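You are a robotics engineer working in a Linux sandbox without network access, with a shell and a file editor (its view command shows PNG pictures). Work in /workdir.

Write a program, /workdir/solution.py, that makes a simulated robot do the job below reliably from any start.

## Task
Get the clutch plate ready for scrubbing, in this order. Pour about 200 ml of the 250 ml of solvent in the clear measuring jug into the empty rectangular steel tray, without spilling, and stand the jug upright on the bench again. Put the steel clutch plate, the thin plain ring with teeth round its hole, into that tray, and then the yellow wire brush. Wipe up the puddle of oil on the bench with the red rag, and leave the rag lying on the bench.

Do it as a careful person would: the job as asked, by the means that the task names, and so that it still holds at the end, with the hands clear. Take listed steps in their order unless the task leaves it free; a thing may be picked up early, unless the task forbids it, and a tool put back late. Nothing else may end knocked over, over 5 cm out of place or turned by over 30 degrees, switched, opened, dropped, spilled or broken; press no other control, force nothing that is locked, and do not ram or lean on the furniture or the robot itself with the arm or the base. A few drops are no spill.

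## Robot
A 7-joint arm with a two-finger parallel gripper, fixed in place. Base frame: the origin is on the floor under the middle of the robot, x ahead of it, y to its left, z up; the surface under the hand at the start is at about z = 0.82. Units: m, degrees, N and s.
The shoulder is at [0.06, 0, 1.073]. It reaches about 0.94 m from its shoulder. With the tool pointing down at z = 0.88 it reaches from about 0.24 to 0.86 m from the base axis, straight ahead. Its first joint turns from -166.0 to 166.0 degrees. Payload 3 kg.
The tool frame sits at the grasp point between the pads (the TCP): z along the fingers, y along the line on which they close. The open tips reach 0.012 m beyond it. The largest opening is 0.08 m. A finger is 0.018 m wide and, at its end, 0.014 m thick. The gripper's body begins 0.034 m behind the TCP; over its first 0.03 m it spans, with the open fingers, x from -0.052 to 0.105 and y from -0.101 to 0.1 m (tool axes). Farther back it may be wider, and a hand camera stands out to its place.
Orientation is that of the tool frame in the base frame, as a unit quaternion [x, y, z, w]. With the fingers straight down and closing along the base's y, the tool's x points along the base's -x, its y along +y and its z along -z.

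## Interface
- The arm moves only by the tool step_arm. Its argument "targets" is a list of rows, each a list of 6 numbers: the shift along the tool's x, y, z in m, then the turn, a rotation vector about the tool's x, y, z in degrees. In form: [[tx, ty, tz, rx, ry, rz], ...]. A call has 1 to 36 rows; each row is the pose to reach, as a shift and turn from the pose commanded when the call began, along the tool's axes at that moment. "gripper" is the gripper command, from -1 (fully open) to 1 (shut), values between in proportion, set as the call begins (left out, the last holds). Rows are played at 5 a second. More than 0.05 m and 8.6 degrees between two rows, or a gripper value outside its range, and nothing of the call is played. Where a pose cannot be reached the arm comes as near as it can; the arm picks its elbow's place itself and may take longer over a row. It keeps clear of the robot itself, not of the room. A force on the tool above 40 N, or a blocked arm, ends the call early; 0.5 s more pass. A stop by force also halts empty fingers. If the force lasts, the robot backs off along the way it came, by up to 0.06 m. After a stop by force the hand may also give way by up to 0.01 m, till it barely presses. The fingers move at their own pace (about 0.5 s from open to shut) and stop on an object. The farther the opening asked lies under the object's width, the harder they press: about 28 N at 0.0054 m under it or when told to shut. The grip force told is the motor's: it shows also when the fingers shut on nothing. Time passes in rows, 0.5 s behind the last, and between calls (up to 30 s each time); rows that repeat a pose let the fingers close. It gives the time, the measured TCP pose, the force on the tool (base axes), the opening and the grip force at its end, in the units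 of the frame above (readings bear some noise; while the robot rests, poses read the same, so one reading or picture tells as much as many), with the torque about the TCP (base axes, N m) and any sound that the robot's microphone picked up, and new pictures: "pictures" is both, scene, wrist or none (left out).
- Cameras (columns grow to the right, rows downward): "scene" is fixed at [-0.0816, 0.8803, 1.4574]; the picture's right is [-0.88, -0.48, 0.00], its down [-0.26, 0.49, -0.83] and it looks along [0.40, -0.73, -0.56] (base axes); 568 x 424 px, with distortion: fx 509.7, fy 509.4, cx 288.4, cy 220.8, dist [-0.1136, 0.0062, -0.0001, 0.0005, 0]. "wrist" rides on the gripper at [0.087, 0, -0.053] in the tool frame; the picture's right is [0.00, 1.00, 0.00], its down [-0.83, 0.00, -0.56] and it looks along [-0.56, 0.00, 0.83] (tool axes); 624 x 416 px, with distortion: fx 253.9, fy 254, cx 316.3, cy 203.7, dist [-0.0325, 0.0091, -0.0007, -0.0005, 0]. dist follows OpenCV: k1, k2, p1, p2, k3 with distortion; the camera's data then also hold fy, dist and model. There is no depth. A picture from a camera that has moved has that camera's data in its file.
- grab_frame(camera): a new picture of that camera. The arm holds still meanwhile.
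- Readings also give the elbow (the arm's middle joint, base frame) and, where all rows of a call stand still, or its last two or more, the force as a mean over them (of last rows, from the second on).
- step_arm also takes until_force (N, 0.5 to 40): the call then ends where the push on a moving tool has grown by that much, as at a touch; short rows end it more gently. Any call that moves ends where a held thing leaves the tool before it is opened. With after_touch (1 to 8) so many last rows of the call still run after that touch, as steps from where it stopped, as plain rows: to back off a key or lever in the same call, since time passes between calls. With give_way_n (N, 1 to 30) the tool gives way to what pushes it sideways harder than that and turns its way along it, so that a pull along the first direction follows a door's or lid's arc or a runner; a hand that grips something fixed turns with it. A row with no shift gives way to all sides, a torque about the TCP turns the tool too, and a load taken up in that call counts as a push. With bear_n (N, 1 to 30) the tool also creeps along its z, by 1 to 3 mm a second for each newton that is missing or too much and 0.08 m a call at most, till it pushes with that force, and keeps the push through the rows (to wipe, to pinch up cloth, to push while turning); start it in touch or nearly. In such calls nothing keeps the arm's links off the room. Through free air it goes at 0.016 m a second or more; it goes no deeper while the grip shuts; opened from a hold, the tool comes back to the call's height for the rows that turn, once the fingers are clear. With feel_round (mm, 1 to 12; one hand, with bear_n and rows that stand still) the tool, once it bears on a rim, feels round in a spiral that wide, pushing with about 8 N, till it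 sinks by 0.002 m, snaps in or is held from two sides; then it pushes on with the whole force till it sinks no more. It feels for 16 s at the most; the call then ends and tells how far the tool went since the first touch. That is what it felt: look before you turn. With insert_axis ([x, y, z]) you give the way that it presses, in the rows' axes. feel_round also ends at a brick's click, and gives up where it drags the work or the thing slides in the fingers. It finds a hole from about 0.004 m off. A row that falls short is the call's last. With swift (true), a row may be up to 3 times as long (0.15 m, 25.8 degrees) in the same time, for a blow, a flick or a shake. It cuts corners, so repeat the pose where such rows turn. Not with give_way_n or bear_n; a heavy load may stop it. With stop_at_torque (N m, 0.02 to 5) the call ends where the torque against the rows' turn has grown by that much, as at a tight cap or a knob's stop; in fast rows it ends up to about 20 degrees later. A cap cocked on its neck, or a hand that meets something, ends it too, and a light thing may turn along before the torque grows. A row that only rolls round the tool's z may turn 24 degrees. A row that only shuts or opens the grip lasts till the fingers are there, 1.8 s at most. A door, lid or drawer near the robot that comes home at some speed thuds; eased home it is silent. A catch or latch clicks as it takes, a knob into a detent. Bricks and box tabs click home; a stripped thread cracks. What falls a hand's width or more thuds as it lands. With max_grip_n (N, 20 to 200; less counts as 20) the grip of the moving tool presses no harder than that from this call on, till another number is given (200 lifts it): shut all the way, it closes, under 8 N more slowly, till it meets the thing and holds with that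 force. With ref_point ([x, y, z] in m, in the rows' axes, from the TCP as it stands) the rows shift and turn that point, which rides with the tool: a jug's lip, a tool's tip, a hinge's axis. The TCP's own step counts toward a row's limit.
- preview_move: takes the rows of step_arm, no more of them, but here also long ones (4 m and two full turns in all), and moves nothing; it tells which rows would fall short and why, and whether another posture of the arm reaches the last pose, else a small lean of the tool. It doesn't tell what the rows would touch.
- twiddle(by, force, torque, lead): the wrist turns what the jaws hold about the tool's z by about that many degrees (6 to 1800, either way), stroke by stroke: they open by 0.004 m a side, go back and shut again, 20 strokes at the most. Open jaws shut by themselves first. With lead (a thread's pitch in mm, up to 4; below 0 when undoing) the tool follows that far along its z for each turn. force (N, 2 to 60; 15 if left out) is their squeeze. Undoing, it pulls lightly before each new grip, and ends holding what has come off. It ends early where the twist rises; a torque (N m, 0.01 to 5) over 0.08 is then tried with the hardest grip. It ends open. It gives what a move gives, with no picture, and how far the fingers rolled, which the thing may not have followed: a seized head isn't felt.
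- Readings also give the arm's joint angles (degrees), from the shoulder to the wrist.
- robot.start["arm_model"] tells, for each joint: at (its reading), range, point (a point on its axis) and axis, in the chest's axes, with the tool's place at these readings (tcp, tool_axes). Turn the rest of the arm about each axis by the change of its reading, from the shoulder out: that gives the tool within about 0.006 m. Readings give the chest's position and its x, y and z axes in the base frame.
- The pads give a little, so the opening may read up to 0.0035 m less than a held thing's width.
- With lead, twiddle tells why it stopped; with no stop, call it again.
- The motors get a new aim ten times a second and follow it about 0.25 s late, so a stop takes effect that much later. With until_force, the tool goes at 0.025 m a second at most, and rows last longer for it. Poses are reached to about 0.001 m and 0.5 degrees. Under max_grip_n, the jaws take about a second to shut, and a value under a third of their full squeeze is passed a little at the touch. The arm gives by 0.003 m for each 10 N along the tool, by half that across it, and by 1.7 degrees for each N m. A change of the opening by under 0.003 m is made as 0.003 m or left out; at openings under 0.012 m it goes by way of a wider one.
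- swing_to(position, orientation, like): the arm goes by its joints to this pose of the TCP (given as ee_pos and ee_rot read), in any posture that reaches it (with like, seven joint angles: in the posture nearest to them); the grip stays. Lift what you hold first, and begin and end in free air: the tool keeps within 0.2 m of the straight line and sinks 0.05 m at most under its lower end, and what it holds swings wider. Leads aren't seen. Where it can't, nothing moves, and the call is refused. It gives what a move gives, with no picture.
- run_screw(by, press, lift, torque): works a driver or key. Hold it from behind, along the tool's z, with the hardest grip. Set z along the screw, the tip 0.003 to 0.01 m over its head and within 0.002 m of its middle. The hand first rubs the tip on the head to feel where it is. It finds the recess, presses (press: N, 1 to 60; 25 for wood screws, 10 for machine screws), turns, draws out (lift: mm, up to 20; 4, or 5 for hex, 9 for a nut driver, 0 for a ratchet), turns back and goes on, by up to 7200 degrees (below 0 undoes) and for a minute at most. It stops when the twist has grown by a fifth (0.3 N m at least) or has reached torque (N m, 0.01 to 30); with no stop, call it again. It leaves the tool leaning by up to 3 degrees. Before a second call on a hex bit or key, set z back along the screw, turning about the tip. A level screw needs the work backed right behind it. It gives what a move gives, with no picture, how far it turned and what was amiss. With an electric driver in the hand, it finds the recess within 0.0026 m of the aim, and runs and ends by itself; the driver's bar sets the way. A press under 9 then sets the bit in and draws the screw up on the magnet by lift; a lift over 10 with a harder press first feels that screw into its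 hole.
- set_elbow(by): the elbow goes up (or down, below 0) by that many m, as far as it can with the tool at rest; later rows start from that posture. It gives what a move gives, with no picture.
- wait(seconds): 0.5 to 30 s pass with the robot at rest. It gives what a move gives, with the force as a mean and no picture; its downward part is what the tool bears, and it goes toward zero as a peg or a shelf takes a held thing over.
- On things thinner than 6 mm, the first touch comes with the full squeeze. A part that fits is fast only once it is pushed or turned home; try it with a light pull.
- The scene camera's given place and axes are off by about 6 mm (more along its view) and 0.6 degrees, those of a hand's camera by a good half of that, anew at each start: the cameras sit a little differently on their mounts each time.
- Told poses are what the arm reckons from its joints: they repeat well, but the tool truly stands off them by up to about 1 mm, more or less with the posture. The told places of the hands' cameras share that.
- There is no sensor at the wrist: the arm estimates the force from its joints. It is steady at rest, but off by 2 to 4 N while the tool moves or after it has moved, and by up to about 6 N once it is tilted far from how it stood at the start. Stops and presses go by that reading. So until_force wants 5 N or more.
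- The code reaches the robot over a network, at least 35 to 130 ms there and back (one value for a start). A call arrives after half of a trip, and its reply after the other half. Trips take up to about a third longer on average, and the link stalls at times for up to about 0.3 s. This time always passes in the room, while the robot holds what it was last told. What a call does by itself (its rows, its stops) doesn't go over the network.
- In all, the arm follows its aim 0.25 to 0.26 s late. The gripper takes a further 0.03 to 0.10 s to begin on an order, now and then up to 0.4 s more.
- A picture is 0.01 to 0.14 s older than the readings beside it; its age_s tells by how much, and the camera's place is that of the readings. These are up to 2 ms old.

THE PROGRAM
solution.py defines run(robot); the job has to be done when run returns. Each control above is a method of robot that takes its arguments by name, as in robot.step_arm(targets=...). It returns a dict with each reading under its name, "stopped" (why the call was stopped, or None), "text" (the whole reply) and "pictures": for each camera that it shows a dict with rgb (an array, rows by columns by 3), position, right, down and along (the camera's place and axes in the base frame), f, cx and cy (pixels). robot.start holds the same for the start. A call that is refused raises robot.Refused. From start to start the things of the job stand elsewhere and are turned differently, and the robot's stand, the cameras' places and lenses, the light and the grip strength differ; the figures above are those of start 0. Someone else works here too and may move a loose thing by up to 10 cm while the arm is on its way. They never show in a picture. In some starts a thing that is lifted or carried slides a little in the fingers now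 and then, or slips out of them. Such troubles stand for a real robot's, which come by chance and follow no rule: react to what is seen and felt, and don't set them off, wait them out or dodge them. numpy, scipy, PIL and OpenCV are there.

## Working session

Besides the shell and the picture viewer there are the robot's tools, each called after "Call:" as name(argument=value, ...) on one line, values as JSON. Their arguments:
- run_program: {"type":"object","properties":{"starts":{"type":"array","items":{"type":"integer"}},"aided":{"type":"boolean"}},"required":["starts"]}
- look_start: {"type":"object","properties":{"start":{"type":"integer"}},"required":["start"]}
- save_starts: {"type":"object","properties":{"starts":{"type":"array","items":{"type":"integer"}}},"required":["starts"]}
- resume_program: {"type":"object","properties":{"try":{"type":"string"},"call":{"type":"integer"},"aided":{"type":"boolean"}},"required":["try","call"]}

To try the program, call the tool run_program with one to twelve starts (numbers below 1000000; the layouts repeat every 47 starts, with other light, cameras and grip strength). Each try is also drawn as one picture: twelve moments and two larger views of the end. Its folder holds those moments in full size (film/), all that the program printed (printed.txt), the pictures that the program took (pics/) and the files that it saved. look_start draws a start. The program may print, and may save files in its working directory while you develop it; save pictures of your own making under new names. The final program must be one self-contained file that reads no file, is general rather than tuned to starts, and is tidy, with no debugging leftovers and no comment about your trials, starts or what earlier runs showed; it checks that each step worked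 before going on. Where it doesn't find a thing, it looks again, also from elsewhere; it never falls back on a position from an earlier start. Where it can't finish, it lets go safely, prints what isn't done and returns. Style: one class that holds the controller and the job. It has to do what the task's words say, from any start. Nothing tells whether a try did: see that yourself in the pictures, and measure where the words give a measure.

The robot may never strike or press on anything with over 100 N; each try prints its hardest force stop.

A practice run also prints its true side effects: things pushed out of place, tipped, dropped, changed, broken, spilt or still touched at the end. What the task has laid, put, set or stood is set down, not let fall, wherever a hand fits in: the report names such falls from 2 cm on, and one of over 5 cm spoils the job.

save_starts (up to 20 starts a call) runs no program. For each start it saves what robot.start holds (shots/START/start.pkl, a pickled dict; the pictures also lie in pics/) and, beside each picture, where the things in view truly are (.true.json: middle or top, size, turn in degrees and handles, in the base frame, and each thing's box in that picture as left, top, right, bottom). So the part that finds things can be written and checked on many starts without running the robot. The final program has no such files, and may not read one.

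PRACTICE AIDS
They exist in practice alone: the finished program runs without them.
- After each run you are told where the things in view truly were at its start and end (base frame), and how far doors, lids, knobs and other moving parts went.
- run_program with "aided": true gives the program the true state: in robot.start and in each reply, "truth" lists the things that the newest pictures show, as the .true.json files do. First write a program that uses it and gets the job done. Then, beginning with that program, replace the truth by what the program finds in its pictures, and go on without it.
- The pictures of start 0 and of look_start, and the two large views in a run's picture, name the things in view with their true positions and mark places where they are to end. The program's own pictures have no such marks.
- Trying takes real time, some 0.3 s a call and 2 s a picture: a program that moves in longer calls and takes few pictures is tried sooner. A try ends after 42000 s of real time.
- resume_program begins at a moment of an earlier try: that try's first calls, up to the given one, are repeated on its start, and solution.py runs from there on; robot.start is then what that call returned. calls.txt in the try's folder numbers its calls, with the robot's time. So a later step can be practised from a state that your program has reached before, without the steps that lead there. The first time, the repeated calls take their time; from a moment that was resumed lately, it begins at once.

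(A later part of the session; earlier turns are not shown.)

```bash
cd /workdir; mkdir -p tmp; cat > montage.py <<'E'
import sys, pickle, numpy as np, cv2
def load(s): return pickle.load(open(f'shots/{s}/start.pkl','rb'))
if __name__=='__main__':
    ss=[int(a) for a in sys.argv[2:]]
    rows=[]
    for s in ss:
        d=load(s); a=d['pictures']['scene']['rgb']; b=d['pictures']['wrist']['rgb']
        im=np.zeros((max(a.shape[0],b.shape[0],424),1250,3),np.uint8)
        im[:a.shape[0],:a.shape[1]]=a; im[:b.shape[0],600:600+b.shape[1]]=b[:, :650]
        cv2.putText(im,str(s),(5,25),0,0.9,(255,255,0),2)
        rows.append(im)
    cv2.imwrite(sys.argv[1],np.vstack(rows)[:,:,::-1])
E
python3 montage.py tmp/m0.png 0 1 2; python3 montage.py tmp/m1.png 3 4 5;python3 montage.py tmp/m2.png 6 7 8
python3 - <<'E'
import json,pickle
for s in range(60):
    d=pickle.load(open(f'shots/{s}/start.pkl','rb'))
    T={}
    for c in ('scene','wrist'):
        for t in json.load(open(f'shots/{s}/pics/000_{c}.true.json'))['things']:
            T.setdefault(t['name'],t)
    print(s,d['ee_pos'],d['pictures']['scene']['rgb'].shape,d['pictures']['wrist']['rgb'].shape,d['pictures']['scene']['position'],d['pictures']['scene']['f'],d['pictures']['wrist']['f'])
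    for n,t in T.items():
        if n=='friction disc': print('     ',n,t['centre'],t['size']);continue
        print('     ',n,t.get('centre',t.get('top')),t.get('size'),t.get('yaw'),t.get('tilt'),t.get('handles',''),t.get('top_z',''))
E
```

```text
0 [0.3598, 0.2345, 1.1613] (424, 568, 3) (416, 624, 3) [-0.0816  0.8803  1.4574] 509.7 253.9
      measuring jug [0.179, 0.419, 0.892] [0.173, 0.12, 0.145] -11.0 0 [[0.258, 0.404, 0.9]] 
      wash tray [0.587, 0.29, 0.847] [0.238, 0.168, 0.055] 135.0 0  
      workbench top [0.593, 0.338, 0.82] [1.588, 0.768] -45.0 None  
      steel clutch plate [0.653, -0.045, 0.821] [0.108, 0.108, 0.002] -7.0 0  
      yellow wire brush [0.303, 0.163, 0.826] [0.19, 0.016, 0.022] -91.0 5  
      red rag [0.806, 0.142, 0.823] None None None  0.839
      friction disc [0.38, 0.508, 0.828] [0.122, 0.122, 0.003]
1 [0.5421, 0.0364, 1.2093] (424, 568, 3) (416, 624, 3) [-0.2421  0.8837  1.7226] 529.9 253.9
      measuring jug [0.349, 0.374, 0.892] [0.173, 0.12, 0.145] -47.0 0 [[0.405, 0.316, 0.9]] 
      wash tray [0.658, 0.29, 0.847] [0.238, 0.168, 0.055] 135.0 0  
      workbench top [0.663, 0.338, 0.82] [1.588, 0.768] -45.0 None  
      steel clutch plate [0.625, -0.095, 0.821] [0.108, 0.108, 0.002] -40.0 0  
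      yellow wire brush [0.287, 0.293, 0.826] [0.19, 0.016, 0.022] 142.0 5  
      red rag [0.877, 0.142, 0.823] None None None  0.839
2 [0.3601, -0.2252, 1.1482] (424, 568, 3) (416, 624, 3) [0.8654 0.7942 1.8772] 529.9 253.9
      measuring jug [0.477, 0.247, 0.892] [0.173, 0.12, 0.145] 156.0 0 [[0.403, 0.279, 0.9]] 
      wash tray [0.67, -0.16, 0.847] [0.238, 0.168, 0.055] 90.0 0  
      workbench top [0.708, -0.13, 0.82] [1.588, 0.768] -90.0 None  
      steel clutch plate [0.419, -0.517, 0.821] [0.108, 0.108, 0.002] 98.0 0  
      yellow wire brush [0.451, -0.081, 0.826] [0.19, 0.016, 0.022] 114.0 5  
      red rag [0.72, -0.42, 0.823] None None None  0.839
3 [0.4329, 0.0203, 1.1419] (424, 568, 3) (416, 624, 3) [-0.006   0.6556  1.7507] 463.7 253.9
      measuring jug [0.159, 0.374, 0.892] [0.173, 0.12, 0.145] -4.0 0 [[0.239, 0.368, 0.9]] 
      wash tray [0.587, 0.29, 0.847] [0.238, 0.168, 0.055] 135.0 0  
      workbench top [0.593, 0.338, 0.82] [1.588, 0.768] -45.0 None  
      steel clutch plate [0.737, -0.115, 0.821] [0.108, 0.108, 0.002] 2.0 0  
      yellow wire brush [0.376, 0.141, 0.826] [0.19, 0.016, 0.022] 59.0 5  
      red rag [0.806, 0.142, 0.823] None None None  0.839
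4 [0.1173, 0.4832, 1.1734] (424, 568, 3) (416, 624, 3) [ 0.3955 -0.2673  1.7572] 443.3 253.9
      measuring jug [0.078, 0.507, 0.892] [0.173, 0.12, 0.145] 145.0 0 [[0.012, 0.553, 0.9]] 
      wash tray [0.516, 0.431, 0.847] [0.238, 0.168, 0.055] 135.0 0  
      workbench top [0.522, 0.479, 0.82] [1.588, 0.768] -45.0 None  
      steel clutch plate [0.629, 0.043, 0.821] [0.108, 0.108, 0.002] -178.0 0  
      yellow wire brush [0.29, 0.332, 0.826] [0.19, 0.016, 0.022] 132.0 5  
      red rag [0.735, 0.283, 0.823] None None None  0.839
      friction disc [0.309, 0.65, 0.828] [0.122, 0.122, 0.003]
5 [0.2589, 0.4475, 1.2059] (424, 568, 3) (416, 624, 3) [0.214  1.2527 1.6784] 529.9 253.9
      measuring jug [0.365, 0.367, 0.892] [0.173, 0.12, 0.145] -8.0 0 [[0.445, 0.355, 0.9]] 
      wash tray [0.799, 0.29, 0.847] [0.238, 0.168, 0.055] 135.0 0  
      workbench top [0.805, 0.338, 0.82] [1.588, 0.768] -45.0 None  
      steel clutch plate [0.837, 0.018, 0.821] [0.108, 0.108, 0.002] -61.0 0  
      yellow wire brush [0.572, 0.112, 0.826] [0.19, 0.016, 0.022] -175.0 5  
      red rag [1.018, 0.142, 0.823] None None None  0.839
6 [0.406, -0.2979, 1.2035] (424, 568, 3) (416, 624, 3) [0.4811 0.4248 1.7932] 421.1 253.9
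      measuring jug [0.39, 0.198, 0.892] [0.173, 0.12, 0.145] 145.0 0 [[0.324, 0.244, 0.9]] 
      wash tray [0.573, -0.167, 0.847] [0.238, 0.168, 0.055] -3.0 0  
      workbench top [0.658, -0.23, 0.82] [1.588, 0.768] -90.0 None  
      steel clutch plate [0.427, -0.487, 0.821] [0.108, 0.108, 0.002] 36.0 0  
      yellow wire brush [0.293, -0.199, 0.826] [0.19, 0.016, 0.022] -94.0 5  
      red rag [0.67, -0.52, 0.823] None None None  0.839
7 [0.3907, -0.0147, 1.1863] (424, 568, 3) (416, 624, 3) [1.0353 0.2327 1.6946] 368.5 253.9
      measuring jug [0.157, 0.427, 0.892] [0.173, 0.12, 0.145] -155.0 0 [[0.085, 0.393, 0.9]] 
      wash tray [0.622, 0.325, 0.847] [0.238, 0.168, 0.055] 135.0 0  
      workbench top [0.628, 0.373, 0.82] [1.588, 0.768] -45.0 None  
      steel clutch plate [0.595, 0.012, 0.821] [0.108, 0.108, 0.002] 124.0 0  
      yellow wire brush [0.386, 0.182, 0.826] [0.19, 0.016, 0.022] -159.0 5  
      red rag [0.842, 0.177, 0.823] None None None  0.839
8 [0.2949, 0.3578, 1.1668] (424, 568, 3) (416, 624, 3) [ 0.3876 -0.3177  1.7544] 429.4 253.9
      measuring jug [0.232, 0.356, 0.892] [0.173, 0.12, 0.145] 75.0 0 [[0.254, 0.433, 0.9]] 
      wash tray [0.622, 0.325, 0.847] [0.238, 0.168, 0.055] 135.0 0  
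      workbench top [0.628, 0.373, 0.82] [1.588, 0.768] -45.0 None  
      steel clutch plate [0.598, -0.062, 0.821] [0.108, 0.108, 0.002] 142.0 0  
      yellow wire brush [0.393, 0.146, 0.826] [0.19, 0.016, 0.022] 149.0 5  
      red rag [0.842, 0.177, 0.823] None None None  0.839
      friction disc [0.415, 0.544, 0.828] [0.122, 0.122, 0.003]
9 [0.3747, -0.0095, 1.1229] (424, 568, 3) (416, 624, 3) [-0.4009  0.8303  1.741 ] 529.9 253.9
      measuring jug [0.21, 0.334, 0.892] [0.173, 0.12, 0.145] -96.0 0 [[0.201, 0.254, 0.9]] 
      wash tray [0.622, 0.254, 0.847] [0.238, 0.168, 0.055] 135.0 0  
      workbench top [0.628, 0.303, 0.82] [1.588, 0.768] -45.0 None  
      steel clutch plate [0.785, -0.136, 0.821] [0.108, 0.108, 0.002] 41.0 0  
      yellow wire brush [0.46, -0.004, 0.826] [0.19, 0.016, 0.022] -41.0 5  
      red rag [0.842, 0.106, 0.823] None None None  0.839
10 [0.3728, -0.1444, 1.1395] (424, 568, 3) (416, 624, 3) [0.0905 0.9945 1.9492] 529.9 253.9
      measuring jug [0.232, 0.41, 0.892] [0.173, 0.12, 0.145] 58.0 0 [[0.275, 0.479, 0.9]] 
      wash tray [0.622, 0.325, 0.847] [0.238, 0.168, 0.055] 135.0 0  
      workbench top [0.628, 0.373, 0.82] [1.588, 0.768] -45.0 None  
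      steel clutch plate [0.781, -0.095, 0.821] [0.108, 0.108, 0.002] 52.0 0  
      yellow wire brush [0.319, 0.251, 0.826] [0.19, 0.016, 0.022] -82.0 5  
      red rag [0.841, 0.177, 0.823] None None None  0.839
11 [0.3017, -0.3091, 1.1115] (424, 568, 3) (416, 624, 3) [0.3398 0.4331 1.7531] 450.7 253.9
      measuring jug [0.352, 0.117, 0.892] [0.173, 0.12, 0.145] 101.0 0 [[0.337, 0.196, 0.9]] 
      wash tray [0.62, -0.26, 0.847] [0.238, 0.168, 0.055] 90.0 0  
      workbench top [0.658, -0.23, 0.82] [1.588, 0.768] -90.0 None  
      steel clutch plate [0.375, -0.659, 0.821] [0.108, 0.108, 0.002] 175.0 0  
      yellow wire brush [0.382, -0.132, 0.826] [0.19, 0.016, 0.022] -75.0 5  
      red rag [0.67, -0.52, 0.823] None None None  0.839
12 [0.3763, -0.0356, 1.1285] (424, 568, 3) (416, 624, 3) [-0.3065  0.6244  1.541 ] 435.3 253.9
      measuring jug [0.12, 0.458, 0.892] [0.173, 0.12, 0.145] -175.0 0 [[0.04, 0.452, 0.9]] 
      wash tray [0.587, 0.29, 0.847] [0.238, 0.168, 0.055] 135.0 0  
      workbench top [0.593, 0.338, 0.82] [1.588, 0.768] -45.0 None  
      steel clutch plate [0.605, -0.028, 0.821] [0.108, 0.108, 0.002] 179.0 0  
      yellow wire brush [0.253, 0.212, 0.826] [0.19, 0.016, 0.022] 166.0 5  
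      red rag [0.806, 0.142, 0.823] None None None  0.839
13 [0.4008, 0.1228, 1.2079] (424, 568, 3) (416, 624, 3) [-0.1272  0.7879  1.5804] 467.1 253.9
      measuring jug [0.131, 0.453, 0.892] [0.173, 0.12, 0.145] -142.0 0 [[0.067, 0.403, 0.9]] 
      wash tray [0.587, 0.29, 0.847] [0.238, 0.168, 0.055] 135.0 0  
      workbench top [0.593, 0.338, 0.82] [1.588, 0.768] -45.0 None  
      steel clutch plate [0.563, -0.048, 0.821] [0.108, 0.108, 0.002] 157.0 0  
      yellow wire brush [0.254, 0.314, 0.826] [0.19, 0.016, 0.022] 176.0 5  
      red rag [0.806, 0.142, 0.823] None None None  0.839
14 [0.2678, 0.4914, 1.1491] (424, 568, 3) (416, 624, 3) [ 1.0442 -0.3878  1.9114] 525.3 253.9
      measuring jug [0.182, 0.412, 0.892] [0.173, 0.12, 0.145] -137.0 0 [[0.124, 0.357, 0.9]] 
      wash tray [0.587, 0.29, 0.847] [0.238, 0.168, 0.055] 135.0 0  
      workbench top [0.593, 0.338, 0.82] [1.588, 0.768] -45.0 None  
      steel clutch plate [0.585, -0.051, 0.821] [0.108, 0.108, 0.002] -42.0 0  
      yellow wire brush [0.302, 0.186, 0.826] [0.19, 0.016, 0.022] -157.0 5  
      red rag [0.806, 0.142, 0.823] None None None  0.839
      friction disc [0.38, 0.508, 0.828] [0.122, 0.122, 0.003]
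      clutch basket [0.483, 0.631, 0.84] [0.134, 0.134, 0.04] 45.0 0  
      degreaser spray trigger [0.564, 0.791, 1.0] None None None [[0.559, 0.796, 0.995]] 
15 [0.2762, 0.3883, 1.1677] (424, 568, 3) (416, 624, 3) [ 0.8579 -0.2793  1.6429] 386.4 253.9
      measuring jug [0.148, 0.463, 0.892] [0.173, 0.12, 0.145] -37.0 0 [[0.212, 0.414, 0.9]] 
      wash tray [0.587, 0.29, 0.847] [0.238, 0.168, 0.055] 135.0 0  
      workbench top [0.593, 0.338, 0.82] [1.588, 0.768] -45.0 None  
      steel clutch plate [0.569, -0.09, 0.821] [0.108, 0.108, 0.002] 43.0 0  
      yellow wire brush [0.339, 0.162, 0.826] [0.19, 0.016, 0.022] -60.0 5  
      red rag [0.806, 0.142, 0.823] None None None  0.839
      friction disc [0.38, 0.508, 0.828] [0.122, 0.122, 0.003]
16 [0.1568, -0.3605, 1.1823] (424, 568, 3) (416, 624, 3) [0.6117 0.4865 1.7712] 438.9 253.9
      measuring jug [0.362, 0.19, 0.892] [0.173, 0.12, 0.145] -8.0 0 [[0.442, 0.178, 0.9]] 
      wash tray [0.62, -0.26, 0.847] [0.238, 0.168, 0.055] 90.0 0  
      workbench top [0.658, -0.23, 0.82] [1.588, 0.768] -90.0 None  
      steel clutch plate [0.364, -0.672, 0.821] [0.108, 0.108, 0.002] -43.0 0  
      yellow wire brush [0.322, -0.142, 0.826] [0.19, 0.016, 0.022] 127.0 5  
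      red rag [0.67, -0.52, 0.823] None None None  0.839
17 [0.2408, 0.5052, 1.1994] (424, 568, 3) (416, 624, 3) [ 0.9763 -0.4971  2.0544] 455.9 253.9
      measuring jug [0.171, 0.449, 0.892] [0.173, 0.12, 0.145] 131.0 0 [[0.118, 0.51, 0.9]] 
      wash tray [0.622, 0.325, 0.847] [0.238, 0.168, 0.055] 135.0 0  
      workbench top [0.628, 0.373, 0.82] [1.588, 0.768] -45.0 None  
      steel clutch plate [0.763, -0.087, 0.821] [0.108, 0.108, 0.002] -18.0 0  
      yellow wire brush [0.511, 0.452, 0.826] [0.19, 0.016, 0.022] -129.0 5  
      red rag [0.842, 0.177, 0.823] None None None  0.839
      friction disc [0.415, 0.544, 0.828] [0.122, 0.122, 0.003]
18 [0.3027, 0.4221, 1.1122] (424, 568, 3) (416, 624, 3) [ 0.9163 -0.0655  1.6376] 425.3 253.9
      measuring jug [0.308, 0.47, 0.892] [0.173, 0.12, 0.145] 135.0 0 [[0.251, 0.527, 0.9]] 
      wash tray [0.587, 0.36, 0.847] [0.238, 0.168, 0.055] 135.0 0  
      workbench top [0.593, 0.409, 0.82] [1.588, 0.768] -45.0 None  
      steel clutch plate [0.397, 0.117, 0.821] [0.108, 0.108, 0.002] -40.0 0  
      yellow wire brush [0.271, 0.302, 0.826] [0.19, 0.016, 0.022] -69.0 5  
      red rag [0.806, 0.212, 0.823] None None None  0.839
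      friction disc [0.38, 0.579, 0.828] [0.122, 0.122, 0.003]
      clutch basket [0.483, 0.702, 0.84] [0.134, 0.134, 0.04] 45.0 0  
19 [0.2034, 0.5152, 1.1135] (424, 568, 3) (416, 624, 3) [ 0.8795 -0.1379  1.7079] 411.0 253.9
      measuring jug [0.163, 0.318, 0.892] [0.173, 0.12, 0.145] 141.0 0 [[0.1, 0.368, 0.9]] 
      wash tray [0.552, 0.325, 0.847] [0.238, 0.168, 0.055] 135.0 0  
      workbench top [0.557, 0.373, 0.82] [1.588, 0.768] -45.0 None  
      steel clutch plate [0.571, -0.069, 0.821] [0.108, 0.108, 0.002] 151.0 0  
      yellow wire brush [0.377, 0.226, 0.826] [0.19, 0.016, 0.022] -116.0 5  
      red rag [0.771, 0.177, 0.823] None None None  0.839
      friction disc [0.344, 0.544, 0.828] [0.122, 0.122, 0.003]
      clutch basket [0.448, 0.667, 0.84] [0.134, 0.134, 0.04] 45.0 0  
20 [0.3178, -0.4363, 1.1397] (424, 568, 3) (416, 624, 3) [0.4672 0.5251 1.7352] 423.0 253.9
      measuring jug [0.416, 0.233, 0.892] [0.173, 0.12, 0.145] 117.0 0 [[0.38, 0.305, 0.9]] 
      wash tray [0.62, -0.21, 0.847] [0.238, 0.168, 0.055] 90.0 0  
      workbench top [0.658, -0.18, 0.82] [1.588, 0.768] -90.0 None  
      steel clutch plate [0.333, -0.435, 0.821] [0.108, 0.108, 0.002] -133.0 0  
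      yellow wire brush [0.357, -0.086, 0.826] [0.19, 0.016, 0.022] -16.0 5  
      red rag [0.67, -0.47, 0.823] None None None  0.839
21 [0.1291, 0.4012, 1.1351] (424, 568, 3) (416, 624, 3) [0.2524 0.7414 1.7435] 438.9 253.9
      measuring jug [0.211, 0.39, 0.892] [0.173, 0.12, 0.145] -121.0 0 [[0.17, 0.321, 0.9]] 
      wash tray [0.513, 0.355, 0.847] [0.238, 0.168, 0.055] 35.0 0  
      workbench top [0.628, 0.373, 0.82] [1.588, 0.768] -45.0 None  
      steel clutch plate [0.671, -0.015, 0.821] [0.108, 0.108, 0.002] -60.0 0  
      yellow wire brush [0.365, 0.267, 0.826] [0.19, 0.016, 0.022] 129.0 5  
      red rag [0.842, 0.177, 0.823] None None None  0.839
      friction disc [0.415, 0.544, 0.828] [0.122, 0.122, 0.003]
22 [0.5454, 0.0687, 1.1626] (424, 568, 3) (416, 624, 3) [-0.2362  0.5678  1.6333] 427.9 253.9
      measuring jug [0.17, 0.501, 0.892] [0.173, 0.12, 0.145] 104.0 0 [[0.15, 0.578, 0.9]] 
      wash tray [0.622, 0.325, 0.847] [0.238, 0.168, 0.055] 135.0 0  
      workbench top [0.628, 0.373, 0.82] [1.588, 0.768] -45.0 None  
      steel clutch plate [0.641, 0.018, 0.821] [0.108, 0.108, 0.002] 41.0 0  
      yellow wire brush [0.333, 0.238, 0.826] [0.19, 0.016, 0.022] 105.0 5  
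      red rag [0.842, 0.177, 0.823] None None None  0.839
23 [0.3494, 0.199, 1.1522] (424, 568, 3) (416, 624, 3) [0.0412 0.747  1.5177] 529.9 253.9
      measuring jug [0.294, 0.334, 0.892] [0.173, 0.12, 0.145] 42.0 0 [[0.354, 0.389, 0.9]] 
      wash tray [0.587, 0.29, 0.847] [0.238, 0.168, 0.055] 135.0 0  
      workbench top [0.593, 0.338, 0.82] [1.588, 0.768] -45.0 None  
      steel clutch plate [0.634, -0.012, 0.821] [0.108, 0.108, 0.002] -118.0 0  
      yellow wire brush [0.395, 0.131, 0.826] [0.19, 0.016, 0.022] -59.0 5  
      red rag [0.806, 0.142, 0.823] None None None  0.839
      friction disc [0.38, 0.508, 0.828] [0.122, 0.122, 0.003]
24 [0.5212, 0.0712, 1.1453] (424, 568, 3) (416, 624, 3) [0.0261 0.8566 1.4466] 510.2 253.9
      measuring jug [0.265, 0.372, 0.892] [0.173, 0.12, 0.145] -154.0 0 [[0.193, 0.336, 0.9]] 
      wash tray [0.622, 0.325, 0.847] [0.238, 0.168, 0.055] 135.0 0  
      workbench top [0.628, 0.373, 0.82] [1.588, 0.768] -45.0 None  
      steel clutch plate [0.651, -0.09, 0.821] [0.108, 0.108, 0.002] -48.0 0  
      yellow wire brush [0.442, 0.252, 0.826] [0.19, 0.016, 0.022] 4.0 5  
      red rag [0.841, 0.177, 0.823] None None None  0.839
25 [0.5506, -0.0363, 1.1403] (424, 568, 3) (416, 624, 3) [0.091  0.9216 1.6378] 443.3 253.9
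      measuring jug [0.125, 0.481, 0.892] [0.173, 0.12, 0.145] 122.0 0 [[0.083, 0.549, 0.9]] 
      wash tray [0.552, 0.325, 0.847] [0.238, 0.168, 0.055] 135.0 0  
      workbench top [0.557, 0.373, 0.82] [1.588, 0.768] -45.0 None  
      steel clutch plate [0.542, -0.091, 0.821] [0.108, 0.108, 0.002] -60.0 0  
      yellow wire brush [0.277, 0.182, 0.826] [0.19, 0.016, 0.022] -38.0 5  
      red rag [0.771, 0.177, 0.823] None None None  0.839
26 [0.4324, 0.2733, 1.1301] (424, 568, 3) (416, 624, 3) [ 0.7382 -0.5883  1.6057] 385.2 253.9
< truncated lines 198-255 >
...    measuring jug [0.218, 0.288, 0.892] [0.173, 0.12, 0.145] 140.0 0 [[0.157, 0.34, 0.9]] 
      wash tray [0.552, 0.325, 0.847] [0.238, 0.168, 0.055] 135.0 0  
      workbench top [0.557, 0.373, 0.82] [1.588, 0.768] -45.0 None  
      steel clutch plate [0.71, -0.107, 0.821] [0.108, 0.108, 0.002] -68.0 0  
      yellow wire brush [0.467, 0.066, 0.826] [0.19, 0.016, 0.022] 120.0 5  
      red rag [0.771, 0.177, 0.823] None None None  0.839
34 [0.3994, 0.0931, 1.1443] (424, 568, 3) (416, 624, 3) [0.0522 0.7144 1.6489] 488.1 253.9
      measuring jug [0.308, 0.47, 0.892] [0.173, 0.12, 0.145] 135.0 0 [[0.251, 0.527, 0.9]] 
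      wash tray [0.587, 0.36, 0.847] [0.238, 0.168, 0.055] 135.0 0  
      workbench top [0.593, 0.409, 0.82] [1.588, 0.768] -45.0 None  
      steel clutch plate [0.426, 0.105, 0.821] [0.108, 0.108, 0.002] -64.0 0  
      yellow wire brush [0.27, 0.366, 0.826] [0.19, 0.016, 0.022] 139.0 5  
      red rag [0.806, 0.212, 0.823] None None None  0.839
35 [0.5125, -0.1044, 1.201] (424, 568, 3) (416, 624, 3) [-0.1535  0.8197  1.9673] 529.9 253.9
      measuring jug [0.16, 0.33, 0.892] [0.173, 0.12, 0.145] 50.0 0 [[0.211, 0.392, 0.9]] 
      wash tray [0.552, 0.325, 0.847] [0.238, 0.168, 0.055] 135.0 0  
      workbench top [0.557, 0.373, 0.82] [1.588, 0.768] -45.0 None  
      steel clutch plate [0.591, -0.076, 0.821] [0.108, 0.108, 0.002] 153.0 0  
      yellow wire brush [0.343, 0.227, 0.826] [0.19, 0.016, 0.022] 34.0 5  
      red rag [0.771, 0.177, 0.823] None None None  0.839
36 [0.4123, 0.2552, 1.2012] (424, 568, 3) (416, 624, 3) [0.0532 0.61   1.6866] 423.7 253.9
      measuring jug [0.343, 0.435, 0.892] [0.173, 0.12, 0.145] 135.0 0 [[0.286, 0.491, 0.9]] 
      wash tray [0.622, 0.325, 0.847] [0.238, 0.168, 0.055] 135.0 0  
      workbench top [0.628, 0.373, 0.82] [1.588, 0.768] -45.0 None  
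      steel clutch plate [0.66, 0.008, 0.821] [0.108, 0.108, 0.002] 28.0 0  
      yellow wire brush [0.241, 0.392, 0.826] [0.19, 0.016, 0.022] -56.0 5  
      red rag [0.842, 0.177, 0.823] None None None  0.839
37 [0.3632, 0.0998, 1.1236] (424, 568, 3) (416, 624, 3) [-0.2152  0.6896  1.4931] 486.1 253.9
      measuring jug [0.208, 0.424, 0.892] [0.173, 0.12, 0.145] 118.0 0 [[0.171, 0.496, 0.9]] 
      wash tray [0.587, 0.29, 0.847] [0.238, 0.168, 0.055] 135.0 0  
      workbench top [0.593, 0.338, 0.82] [1.588, 0.768] -45.0 None  
      steel clutch plate [0.571, -0.119, 0.821] [0.108, 0.108, 0.002] 132.0 0  
      yellow wire brush [0.336, 0.164, 0.826] [0.19, 0.016, 0.022] -172.0 5  
      red rag [0.806, 0.142, 0.823] None None None  0.839
38 [0.3201, 0.3041, 1.1649] (424, 568, 3) (416, 624, 3) [1.1911 0.0377 1.6014] 453.5 253.9
      measuring jug [0.343, 0.435, 0.892] [0.173, 0.12, 0.145] 135.0 0 [[0.286, 0.491, 0.9]] 
      wash tray [0.622, 0.325, 0.847] [0.238, 0.168, 0.055] 135.0 0  
      workbench top [0.628, 0.373, 0.82] [1.588, 0.768] -45.0 None  
      steel clutch plate [0.647, -0.072, 0.821] [0.108, 0.108, 0.002] -101.0 0  
      yellow wire brush [0.301, 0.307, 0.826] [0.19, 0.016, 0.022] -36.0 5  
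      red rag [0.842, 0.177, 0.823] None None None  0.839
      friction disc [0.415, 0.544, 0.828] [0.122, 0.122, 0.003]
39 [0.3617, 0.2946, 1.1202] (424, 568, 3) (416, 624, 3) [0.0974 0.9197 1.6053] 500.6 253.9
      measuring jug [0.227, 0.473, 0.892] [0.173, 0.12, 0.145] -50.0 0 [[0.278, 0.411, 0.9]] 
      wash tray [0.587, 0.431, 0.847] [0.238, 0.168, 0.055] 135.0 0  
      workbench top [0.593, 0.479, 0.82] [1.588, 0.768] -45.0 None  
      steel clutch plate [0.426, 0.188, 0.821] [0.108, 0.108, 0.002] 167.0 0  
      yellow wire brush [0.304, 0.303, 0.826] [0.19, 0.016, 0.022] -93.0 5  
      red rag [0.806, 0.283, 0.823] None None None  0.839
40 [0.4661, 0.0529, 1.1253] (424, 568, 3) (416, 624, 3) [0.1995 0.576  1.7034] 508.5 253.9
      measuring jug [0.383, 0.279, 0.892] [0.173, 0.12, 0.145] 168.0 0 [[0.305, 0.296, 0.9]] 
      wash tray [0.728, 0.29, 0.847] [0.238, 0.168, 0.055] 135.0 0  
      workbench top [0.734, 0.338, 0.82] [1.588, 0.768] -45.0 None  
      steel clutch plate [0.725, -0.038, 0.821] [0.108, 0.108, 0.002] 116.0 0  
      yellow wire brush [0.552, 0.08, 0.826] [0.19, 0.016, 0.022] -51.0 5  
      red rag [0.948, 0.142, 0.823] None None None  0.839
41 [0.3398, -0.2209, 1.1183] (424, 568, 3) (416, 624, 3) [0.8191 0.69   1.8255] 529.9 253.9
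      measuring jug [0.378, 0.085, 0.892] [0.173, 0.12, 0.145] 71.0 0 [[0.404, 0.161, 0.9]] 
      wash tray [0.57, -0.26, 0.847] [0.238, 0.168, 0.055] 90.0 0  
      workbench top [0.608, -0.23, 0.82] [1.588, 0.768] -90.0 None  
      steel clutch plate [0.323, -0.472, 0.821] [0.108, 0.108, 0.002] 46.0 0  
      yellow wire brush [0.305, -0.211, 0.826] [0.19, 0.016, 0.022] -168.0 5  
      red rag [0.62, -0.52, 0.823] None None None  0.839
42 [0.2377, -0.3189, 1.2019] (424, 568, 3) (416, 624, 3) [0.1381 0.5696 1.6747] 425.2 253.9
      measuring jug [0.485, 0.322, 0.892] [0.173, 0.12, 0.145] -16.0 0 [[0.562, 0.299, 0.9]] 
      wash tray [0.62, -0.16, 0.847] [0.238, 0.168, 0.055] 90.0 0  
      workbench top [0.658, -0.13, 0.82] [1.588, 0.768] -90.0 None  
      steel clutch plate [0.354, -0.415, 0.821] [0.108, 0.108, 0.002] -10.0 0  
      yellow wire brush [0.386, -0.071, 0.826] [0.19, 0.016, 0.022] 49.0 5  
      red rag [0.67, -0.42, 0.823] None None None  0.839
43 [0.4873, 0.0439, 1.1191] (424, 568, 3) (416, 624, 3) [-0.1557  0.8099  1.6015] 497.6 253.9
      measuring jug [0.088, 0.414, 0.892] [0.173, 0.12, 0.145] -46.0 0 [[0.144, 0.356, 0.9]] 
      wash tray [0.587, 0.29, 0.847] [0.238, 0.168, 0.055] 135.0 0  
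      workbench top [0.593, 0.338, 0.82] [1.588, 0.768] -45.0 None  
      steel clutch plate [0.499, -0.021, 0.821] [0.108, 0.108, 0.002] 58.0 0  
      yellow wire brush [0.35, 0.122, 0.825] [0.19, 0.016, 0.022] 46.0 7  
      red rag [0.806, 0.142, 0.823] None None None  0.839
44 [0.4389, 0.0617, 1.2078] (424, 568, 3) (416, 624, 3) [0.0595 0.7545 1.7354] 424.1 253.9
      measuring jug [0.14, 0.436, 0.892] [0.173, 0.12, 0.145] -65.0 0 [[0.174, 0.363, 0.9]] 
      wash tray [0.552, 0.325, 0.847] [0.238, 0.168, 0.055] 135.0 0  
      workbench top [0.557, 0.373, 0.82] [1.588, 0.768] -45.0 None  
      steel clutch plate [0.577, -0.089, 0.821] [0.108, 0.108, 0.002] -73.0 0  
      yellow wire brush [0.446, 0.094, 0.826] [0.19, 0.016, 0.022] -33.0 5  
      red rag [0.771, 0.177, 0.823] None None None  0.839
45 [0.4648, 0.1775, 1.135] (424, 568, 3) (416, 624, 3) [-0.6541  0.7316  1.659 ] 529.9 253.9
      measuring jug [0.155, 0.488, 0.892] [0.173, 0.12, 0.145] 86.0 0 [[0.161, 0.568, 0.9]] 
      wash tray [0.622, 0.325, 0.847] [0.238, 0.168, 0.055] 135.0 0  
      workbench top [0.628, 0.373, 0.82] [1.588, 0.768] -45.0 None  
      steel clutch plate [0.494, 0.063, 0.821] [0.108, 0.108, 0.002] 30.0 0  
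      yellow wire brush [0.269, 0.392, 0.826] [0.19, 0.016, 0.022] 39.0 5  
      red rag [0.842, 0.177, 0.823] None None None  0.839
46 [0.5048, -0.1969, 1.1352] (424, 568, 3) (416, 624, 3) [0.0137 0.5381 1.7517] 394.7 253.9
      measuring jug [0.351, 0.57, 0.892] [0.173, 0.12, 0.145] -133.0 0 [[0.297, 0.51, 0.9]] 
      wash tray [0.728, 0.29, 0.847] [0.238, 0.168, 0.055] 135.0 0  
      workbench top [0.734, 0.338, 0.82] [1.588, 0.768] -45.0 None  
      steel clutch plate [0.817, -0.016, 0.821] [0.108, 0.108, 0.002] 177.0 0  
      yellow wire brush [0.374, 0.253, 0.826] [0.19, 0.016, 0.022] -12.0 5  
      red rag [0.948, 0.142, 0.823] None None None  0.839
47 [0.2079, 0.4385, 1.2123] (424, 568, 3) (416, 624, 3) [0.3914 0.829  1.7321] 422.2 253.9
      measuring jug [0.179, 0.419, 0.892] [0.173, 0.12, 0.145] -11.0 0 [[0.258, 0.404, 0.9]] 
      wash tray [0.587, 0.29, 0.847] [0.238, 0.168, 0.055] 135.0 0  
      workbench top [0.593, 0.338, 0.82] [1.588, 0.768] -45.0 None  
      steel clutch plate [0.653, -0.045, 0.821] [0.108, 0.108, 0.002] -7.0 0  
      yellow wire brush [0.303, 0.163, 0.826] [0.19, 0.016, 0.022] -91.0 5  
      red rag [0.806, 0.142, 0.823] None None None  0.839
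      friction disc [0.38, 0.508, 0.828] [0.122, 0.122, 0.003]
48 [0.3076, 0.2132, 1.155] (424, 568, 3) (416, 624, 3) [0.011  0.8024 1.4369] 503.4 253.9
      measuring jug [0.35, 0.374, 0.892] [0.173, 0.12, 0.145] -47.0 0 [[0.405, 0.316, 0.9]] 
      wash tray [0.658, 0.29, 0.847] [0.238, 0.168, 0.055] 135.0 0  
      workbench top [0.663, 0.338, 0.82] [1.588, 0.768] -45.0 None  
      steel clutch plate [0.625, -0.095, 0.821] [0.108, 0.108, 0.002] -40.0 0  
      yellow wire brush [0.287, 0.293, 0.826] [0.19, 0.016, 0.022] 142.0 5  
      red rag [0.877, 0.142, 0.823] None None None  0.839
49 [0.2924, -0.2578, 1.1069] (424, 568, 3) (416, 624, 3) [0.6375 0.6447 1.5769] 469.1 253.9
      measuring jug [0.477, 0.247, 0.892] [0.173, 0.12, 0.145] 156.0 0 [[0.403, 0.279, 0.9]] 
      wash tray [0.67, -0.16, 0.847] [0.238, 0.168, 0.055] 90.0 0  
      workbench top [0.708, -0.13, 0.82] [1.588, 0.768] -90.0 None  
      steel clutch plate [0.419, -0.517, 0.821] [0.108, 0.108, 0.002] 98.0 0  
      yellow wire brush [0.451, -0.081, 0.826] [0.19, 0.016, 0.022] 114.0 5  
      red rag [0.72, -0.42, 0.823] None None None  0.839
50 [0.5136, -0.0628, 1.1434] (424, 568, 3) (416, 624, 3) [-0.2483  0.4742  1.6573] 441.3 253.9
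      measuring jug [0.159, 0.374, 0.892] [0.173, 0.12, 0.145] -4.0 0 [[0.239, 0.368, 0.9]] 
      wash tray [0.587, 0.29, 0.847] [0.238, 0.168, 0.055] 135.0 0  
      workbench top [0.593, 0.338, 0.82] [1.588, 0.768] -45.0 None  
      steel clutch plate [0.737, -0.115, 0.821] [0.108, 0.108, 0.002] 2.0 0  
      yellow wire brush [0.376, 0.141, 0.826] [0.19, 0.016, 0.022] 59.0 5  
      red rag [0.806, 0.142, 0.823] None None None  0.839
51 [0.1099, 0.5106, 1.2105] (424, 568, 3) (416, 624, 3) [ 0.5581 -0.6829  1.8241] 527.5 253.9
      measuring jug [0.078, 0.507, 0.892] [0.173, 0.12, 0.145] 145.0 0 [[0.012, 0.553, 0.9]] 
      wash tray [0.516, 0.431, 0.847] [0.238, 0.168, 0.055] 135.0 0  
      workbench top [0.522, 0.479, 0.82] [1.588, 0.768] -45.0 None  
      steel clutch plate [0.629, 0.043, 0.821] [0.108, 0.108, 0.002] -178.0 0  
      yellow wire brush [0.29, 0.332, 0.826] [0.19, 0.016, 0.022] 132.0 5  
      red rag [0.735, 0.283, 0.823] None None None  0.839
52 [0.2737, 0.4833, 1.1929] (424, 568, 3) (416, 624, 3) [0.3602 1.0094 1.4676] 442.7 253.9
      measuring jug [0.365, 0.367, 0.892] [0.173, 0.12, 0.145] -8.0 0 [[0.445, 0.355, 0.9]] 
      wash tray [0.799, 0.29, 0.847] [0.238, 0.168, 0.055] 135.0 0  
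      workbench top [0.805, 0.338, 0.82] [1.588, 0.768] -45.0 None  
      steel clutch plate [0.837, 0.018, 0.821] [0.108, 0.108, 0.002] -61.0 0  
      yellow wire brush [0.572, 0.112, 0.826] [0.19, 0.016, 0.022] -175.0 5  
      red rag [1.018, 0.142, 0.823] None None None  0.839
53 [0.3186, -0.4218, 1.1072] (424, 568, 3) (416, 624, 3) [ 0.6577 -0.7733  1.6888] 374.1 253.9
      measuring jug [0.39, 0.198, 0.892] [0.173, 0.12, 0.145] 145.0 0 [[0.324, 0.244, 0.9]] 
      wash tray [0.573, -0.167, 0.847] [0.238, 0.168, 0.055] -3.0 0  
      workbench top [0.658, -0.23, 0.82] [1.588, 0.768] -90.0 None  
      steel clutch plate [0.427, -0.487, 0.821] [0.108, 0.108, 0.002] 36.0 0  
      yellow wire brush [0.293, -0.199, 0.826] [0.19, 0.016, 0.022] -94.0 5  
      red rag [0.67, -0.52, 0.823] None None None  0.839
54 [0.3444, 0.3802, 1.1674] (424, 568, 3) (416, 624, 3) [ 0.5174 -0.3259  1.7247] 424.9 253.9
      measuring jug [0.157, 0.427, 0.892] [0.173, 0.12, 0.145] -155.0 0 [[0.085, 0.393, 0.9]] 
      wash tray [0.622, 0.325, 0.847] [0.238, 0.168, 0.055] 135.0 0  
      workbench top [0.628, 0.373, 0.82] [1.588, 0.768] -45.0 None  
      steel clutch plate [0.595, 0.012, 0.821] [0.108, 0.108, 0.002] 124.0 0  
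      yellow wire brush [0.386, 0.182, 0.826] [0.19, 0.016, 0.022] -159.0 5  
      red rag [0.842, 0.177, 0.823] None None None  0.839
      friction disc [0.415, 0.544, 0.828] [0.122, 0.122, 0.003]
55 [0.4578, 0.0809, 1.1813] (424, 568, 3) (416, 624, 3) [-0.2179  0.794   1.9061] 529.9 253.9
      measuring jug [0.232, 0.356, 0.892] [0.173, 0.12, 0.145] 75.0 0 [[0.254, 0.433, 0.9]] 
      wash tray [0.622, 0.325, 0.847] [0.238, 0.168, 0.055] 135.0 0  
      workbench top [0.628, 0.373, 0.82] [1.588, 0.768] -45.0 None  
      steel clutch plate [0.598, -0.062, 0.821] [0.108, 0.108, 0.002] 142.0 0  
      yellow wire brush [0.393, 0.146, 0.826] [0.19, 0.016, 0.022] 149.0 5  
      red rag [0.841, 0.177, 0.823] None None None  0.839
56 [0.3653, 0.3194, 1.1455] (424, 568, 3) (416, 624, 3) [ 1.0094 -0.0805  1.8199] 374.4 253.9
      measuring jug [0.21, 0.334, 0.892] [0.173, 0.12, 0.145] -96.0 0 [[0.201, 0.254, 0.9]] 
      wash tray [0.622, 0.255, 0.847] [0.238, 0.168, 0.055] 135.0 0  
      workbench top [0.628, 0.303, 0.82] [1.588, 0.768] -45.0 None  
      steel clutch plate [0.785, -0.136, 0.821] [0.108, 0.108, 0.002] 41.0 0  
      yellow wire brush [0.46, -0.004, 0.826] [0.19, 0.016, 0.022] -41.0 5  
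      red rag [0.841, 0.107, 0.823] None None None  0.839
      friction disc [0.415, 0.473, 0.828] [0.122, 0.122, 0.003]
      clutch basket [0.518, 0.596, 0.84] [0.134, 0.134, 0.04] 45.0 0  
57 [0.451, 0.0406, 1.199] (424, 568, 3) (416, 624, 3) [0.2953 0.7797 1.756 ] 441.1 253.9
      measuring jug [0.232, 0.41, 0.892] [0.173, 0.12, 0.145] 58.0 0 [[0.275, 0.479, 0.9]] 
      wash tray [0.622, 0.325, 0.847] [0.238, 0.168, 0.055] 135.0 0  
      workbench top [0.628, 0.373, 0.82] [1.588, 0.768] -45.0 None  
      steel clutch plate [0.781, -0.095, 0.821] [0.108, 0.108, 0.002] 52.0 0  
      yellow wire brush [0.319, 0.251, 0.826] [0.19, 0.016, 0.022] -82.0 5  
      red rag [0.841, 0.177, 0.823] None None None  0.839
58 [0.4531, -0.0012, 1.1316] (424, 568, 3) (416, 624, 3) [-0.3899 -0.7105  1.9951] 529.9 253.9
      measuring jug [0.352, 0.117, 0.892] [0.173, 0.12, 0.145] 101.0 0 [[0.337, 0.196, 0.9]] 
      wash tray [0.62, -0.26, 0.847] [0.238, 0.168, 0.055] 90.0 0  
      workbench top [0.658, -0.23, 0.82] [1.588, 0.768] -90.0 None  
      steel clutch plate [0.375, -0.659, 0.821] [0.108, 0.108, 0.002] 175.0 0  
      yellow wire brush [0.382, -0.132, 0.826] [0.19, 0.016, 0.022] -75.0 5  
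      red rag [0.67, -0.52, 0.823] None None None  0.839
      friction disc [0.628, 0.041, 0.828] [0.122, 0.122, 0.003]
59 [0.3484, 0.379, 1.1582] (424, 568, 3) (416, 624, 3) [1.0523 0.0756 1.6469] 376.5 253.9
      measuring jug [0.12, 0.458, 0.892] [0.173, 0.12, 0.145] -175.0 0 [[0.04, 0.452, 0.9]] 
      wash tray [0.587, 0.29, 0.847] [0.238, 0.168, 0.055] 135.0 0  
      workbench top [0.593, 0.338, 0.82] [1.588, 0.768] -45.0 None  
      steel clutch plate [0.605, -0.028, 0.821] [0.108, 0.108, 0.002] 179.0 0  
      yellow wire brush [0.253, 0.212, 0.826] [0.19, 0.016, 0.022] 166.0 5  
      red rag [0.806, 0.142, 0.823] None None None  0.839
      friction disc [0.38, 0.508, 0.828] [0.122, 0.122, 0.003]
      clutch basket [0.483, 0.631, 0.84] [0.134, 0.134, 0.04] 45.0 0  
```

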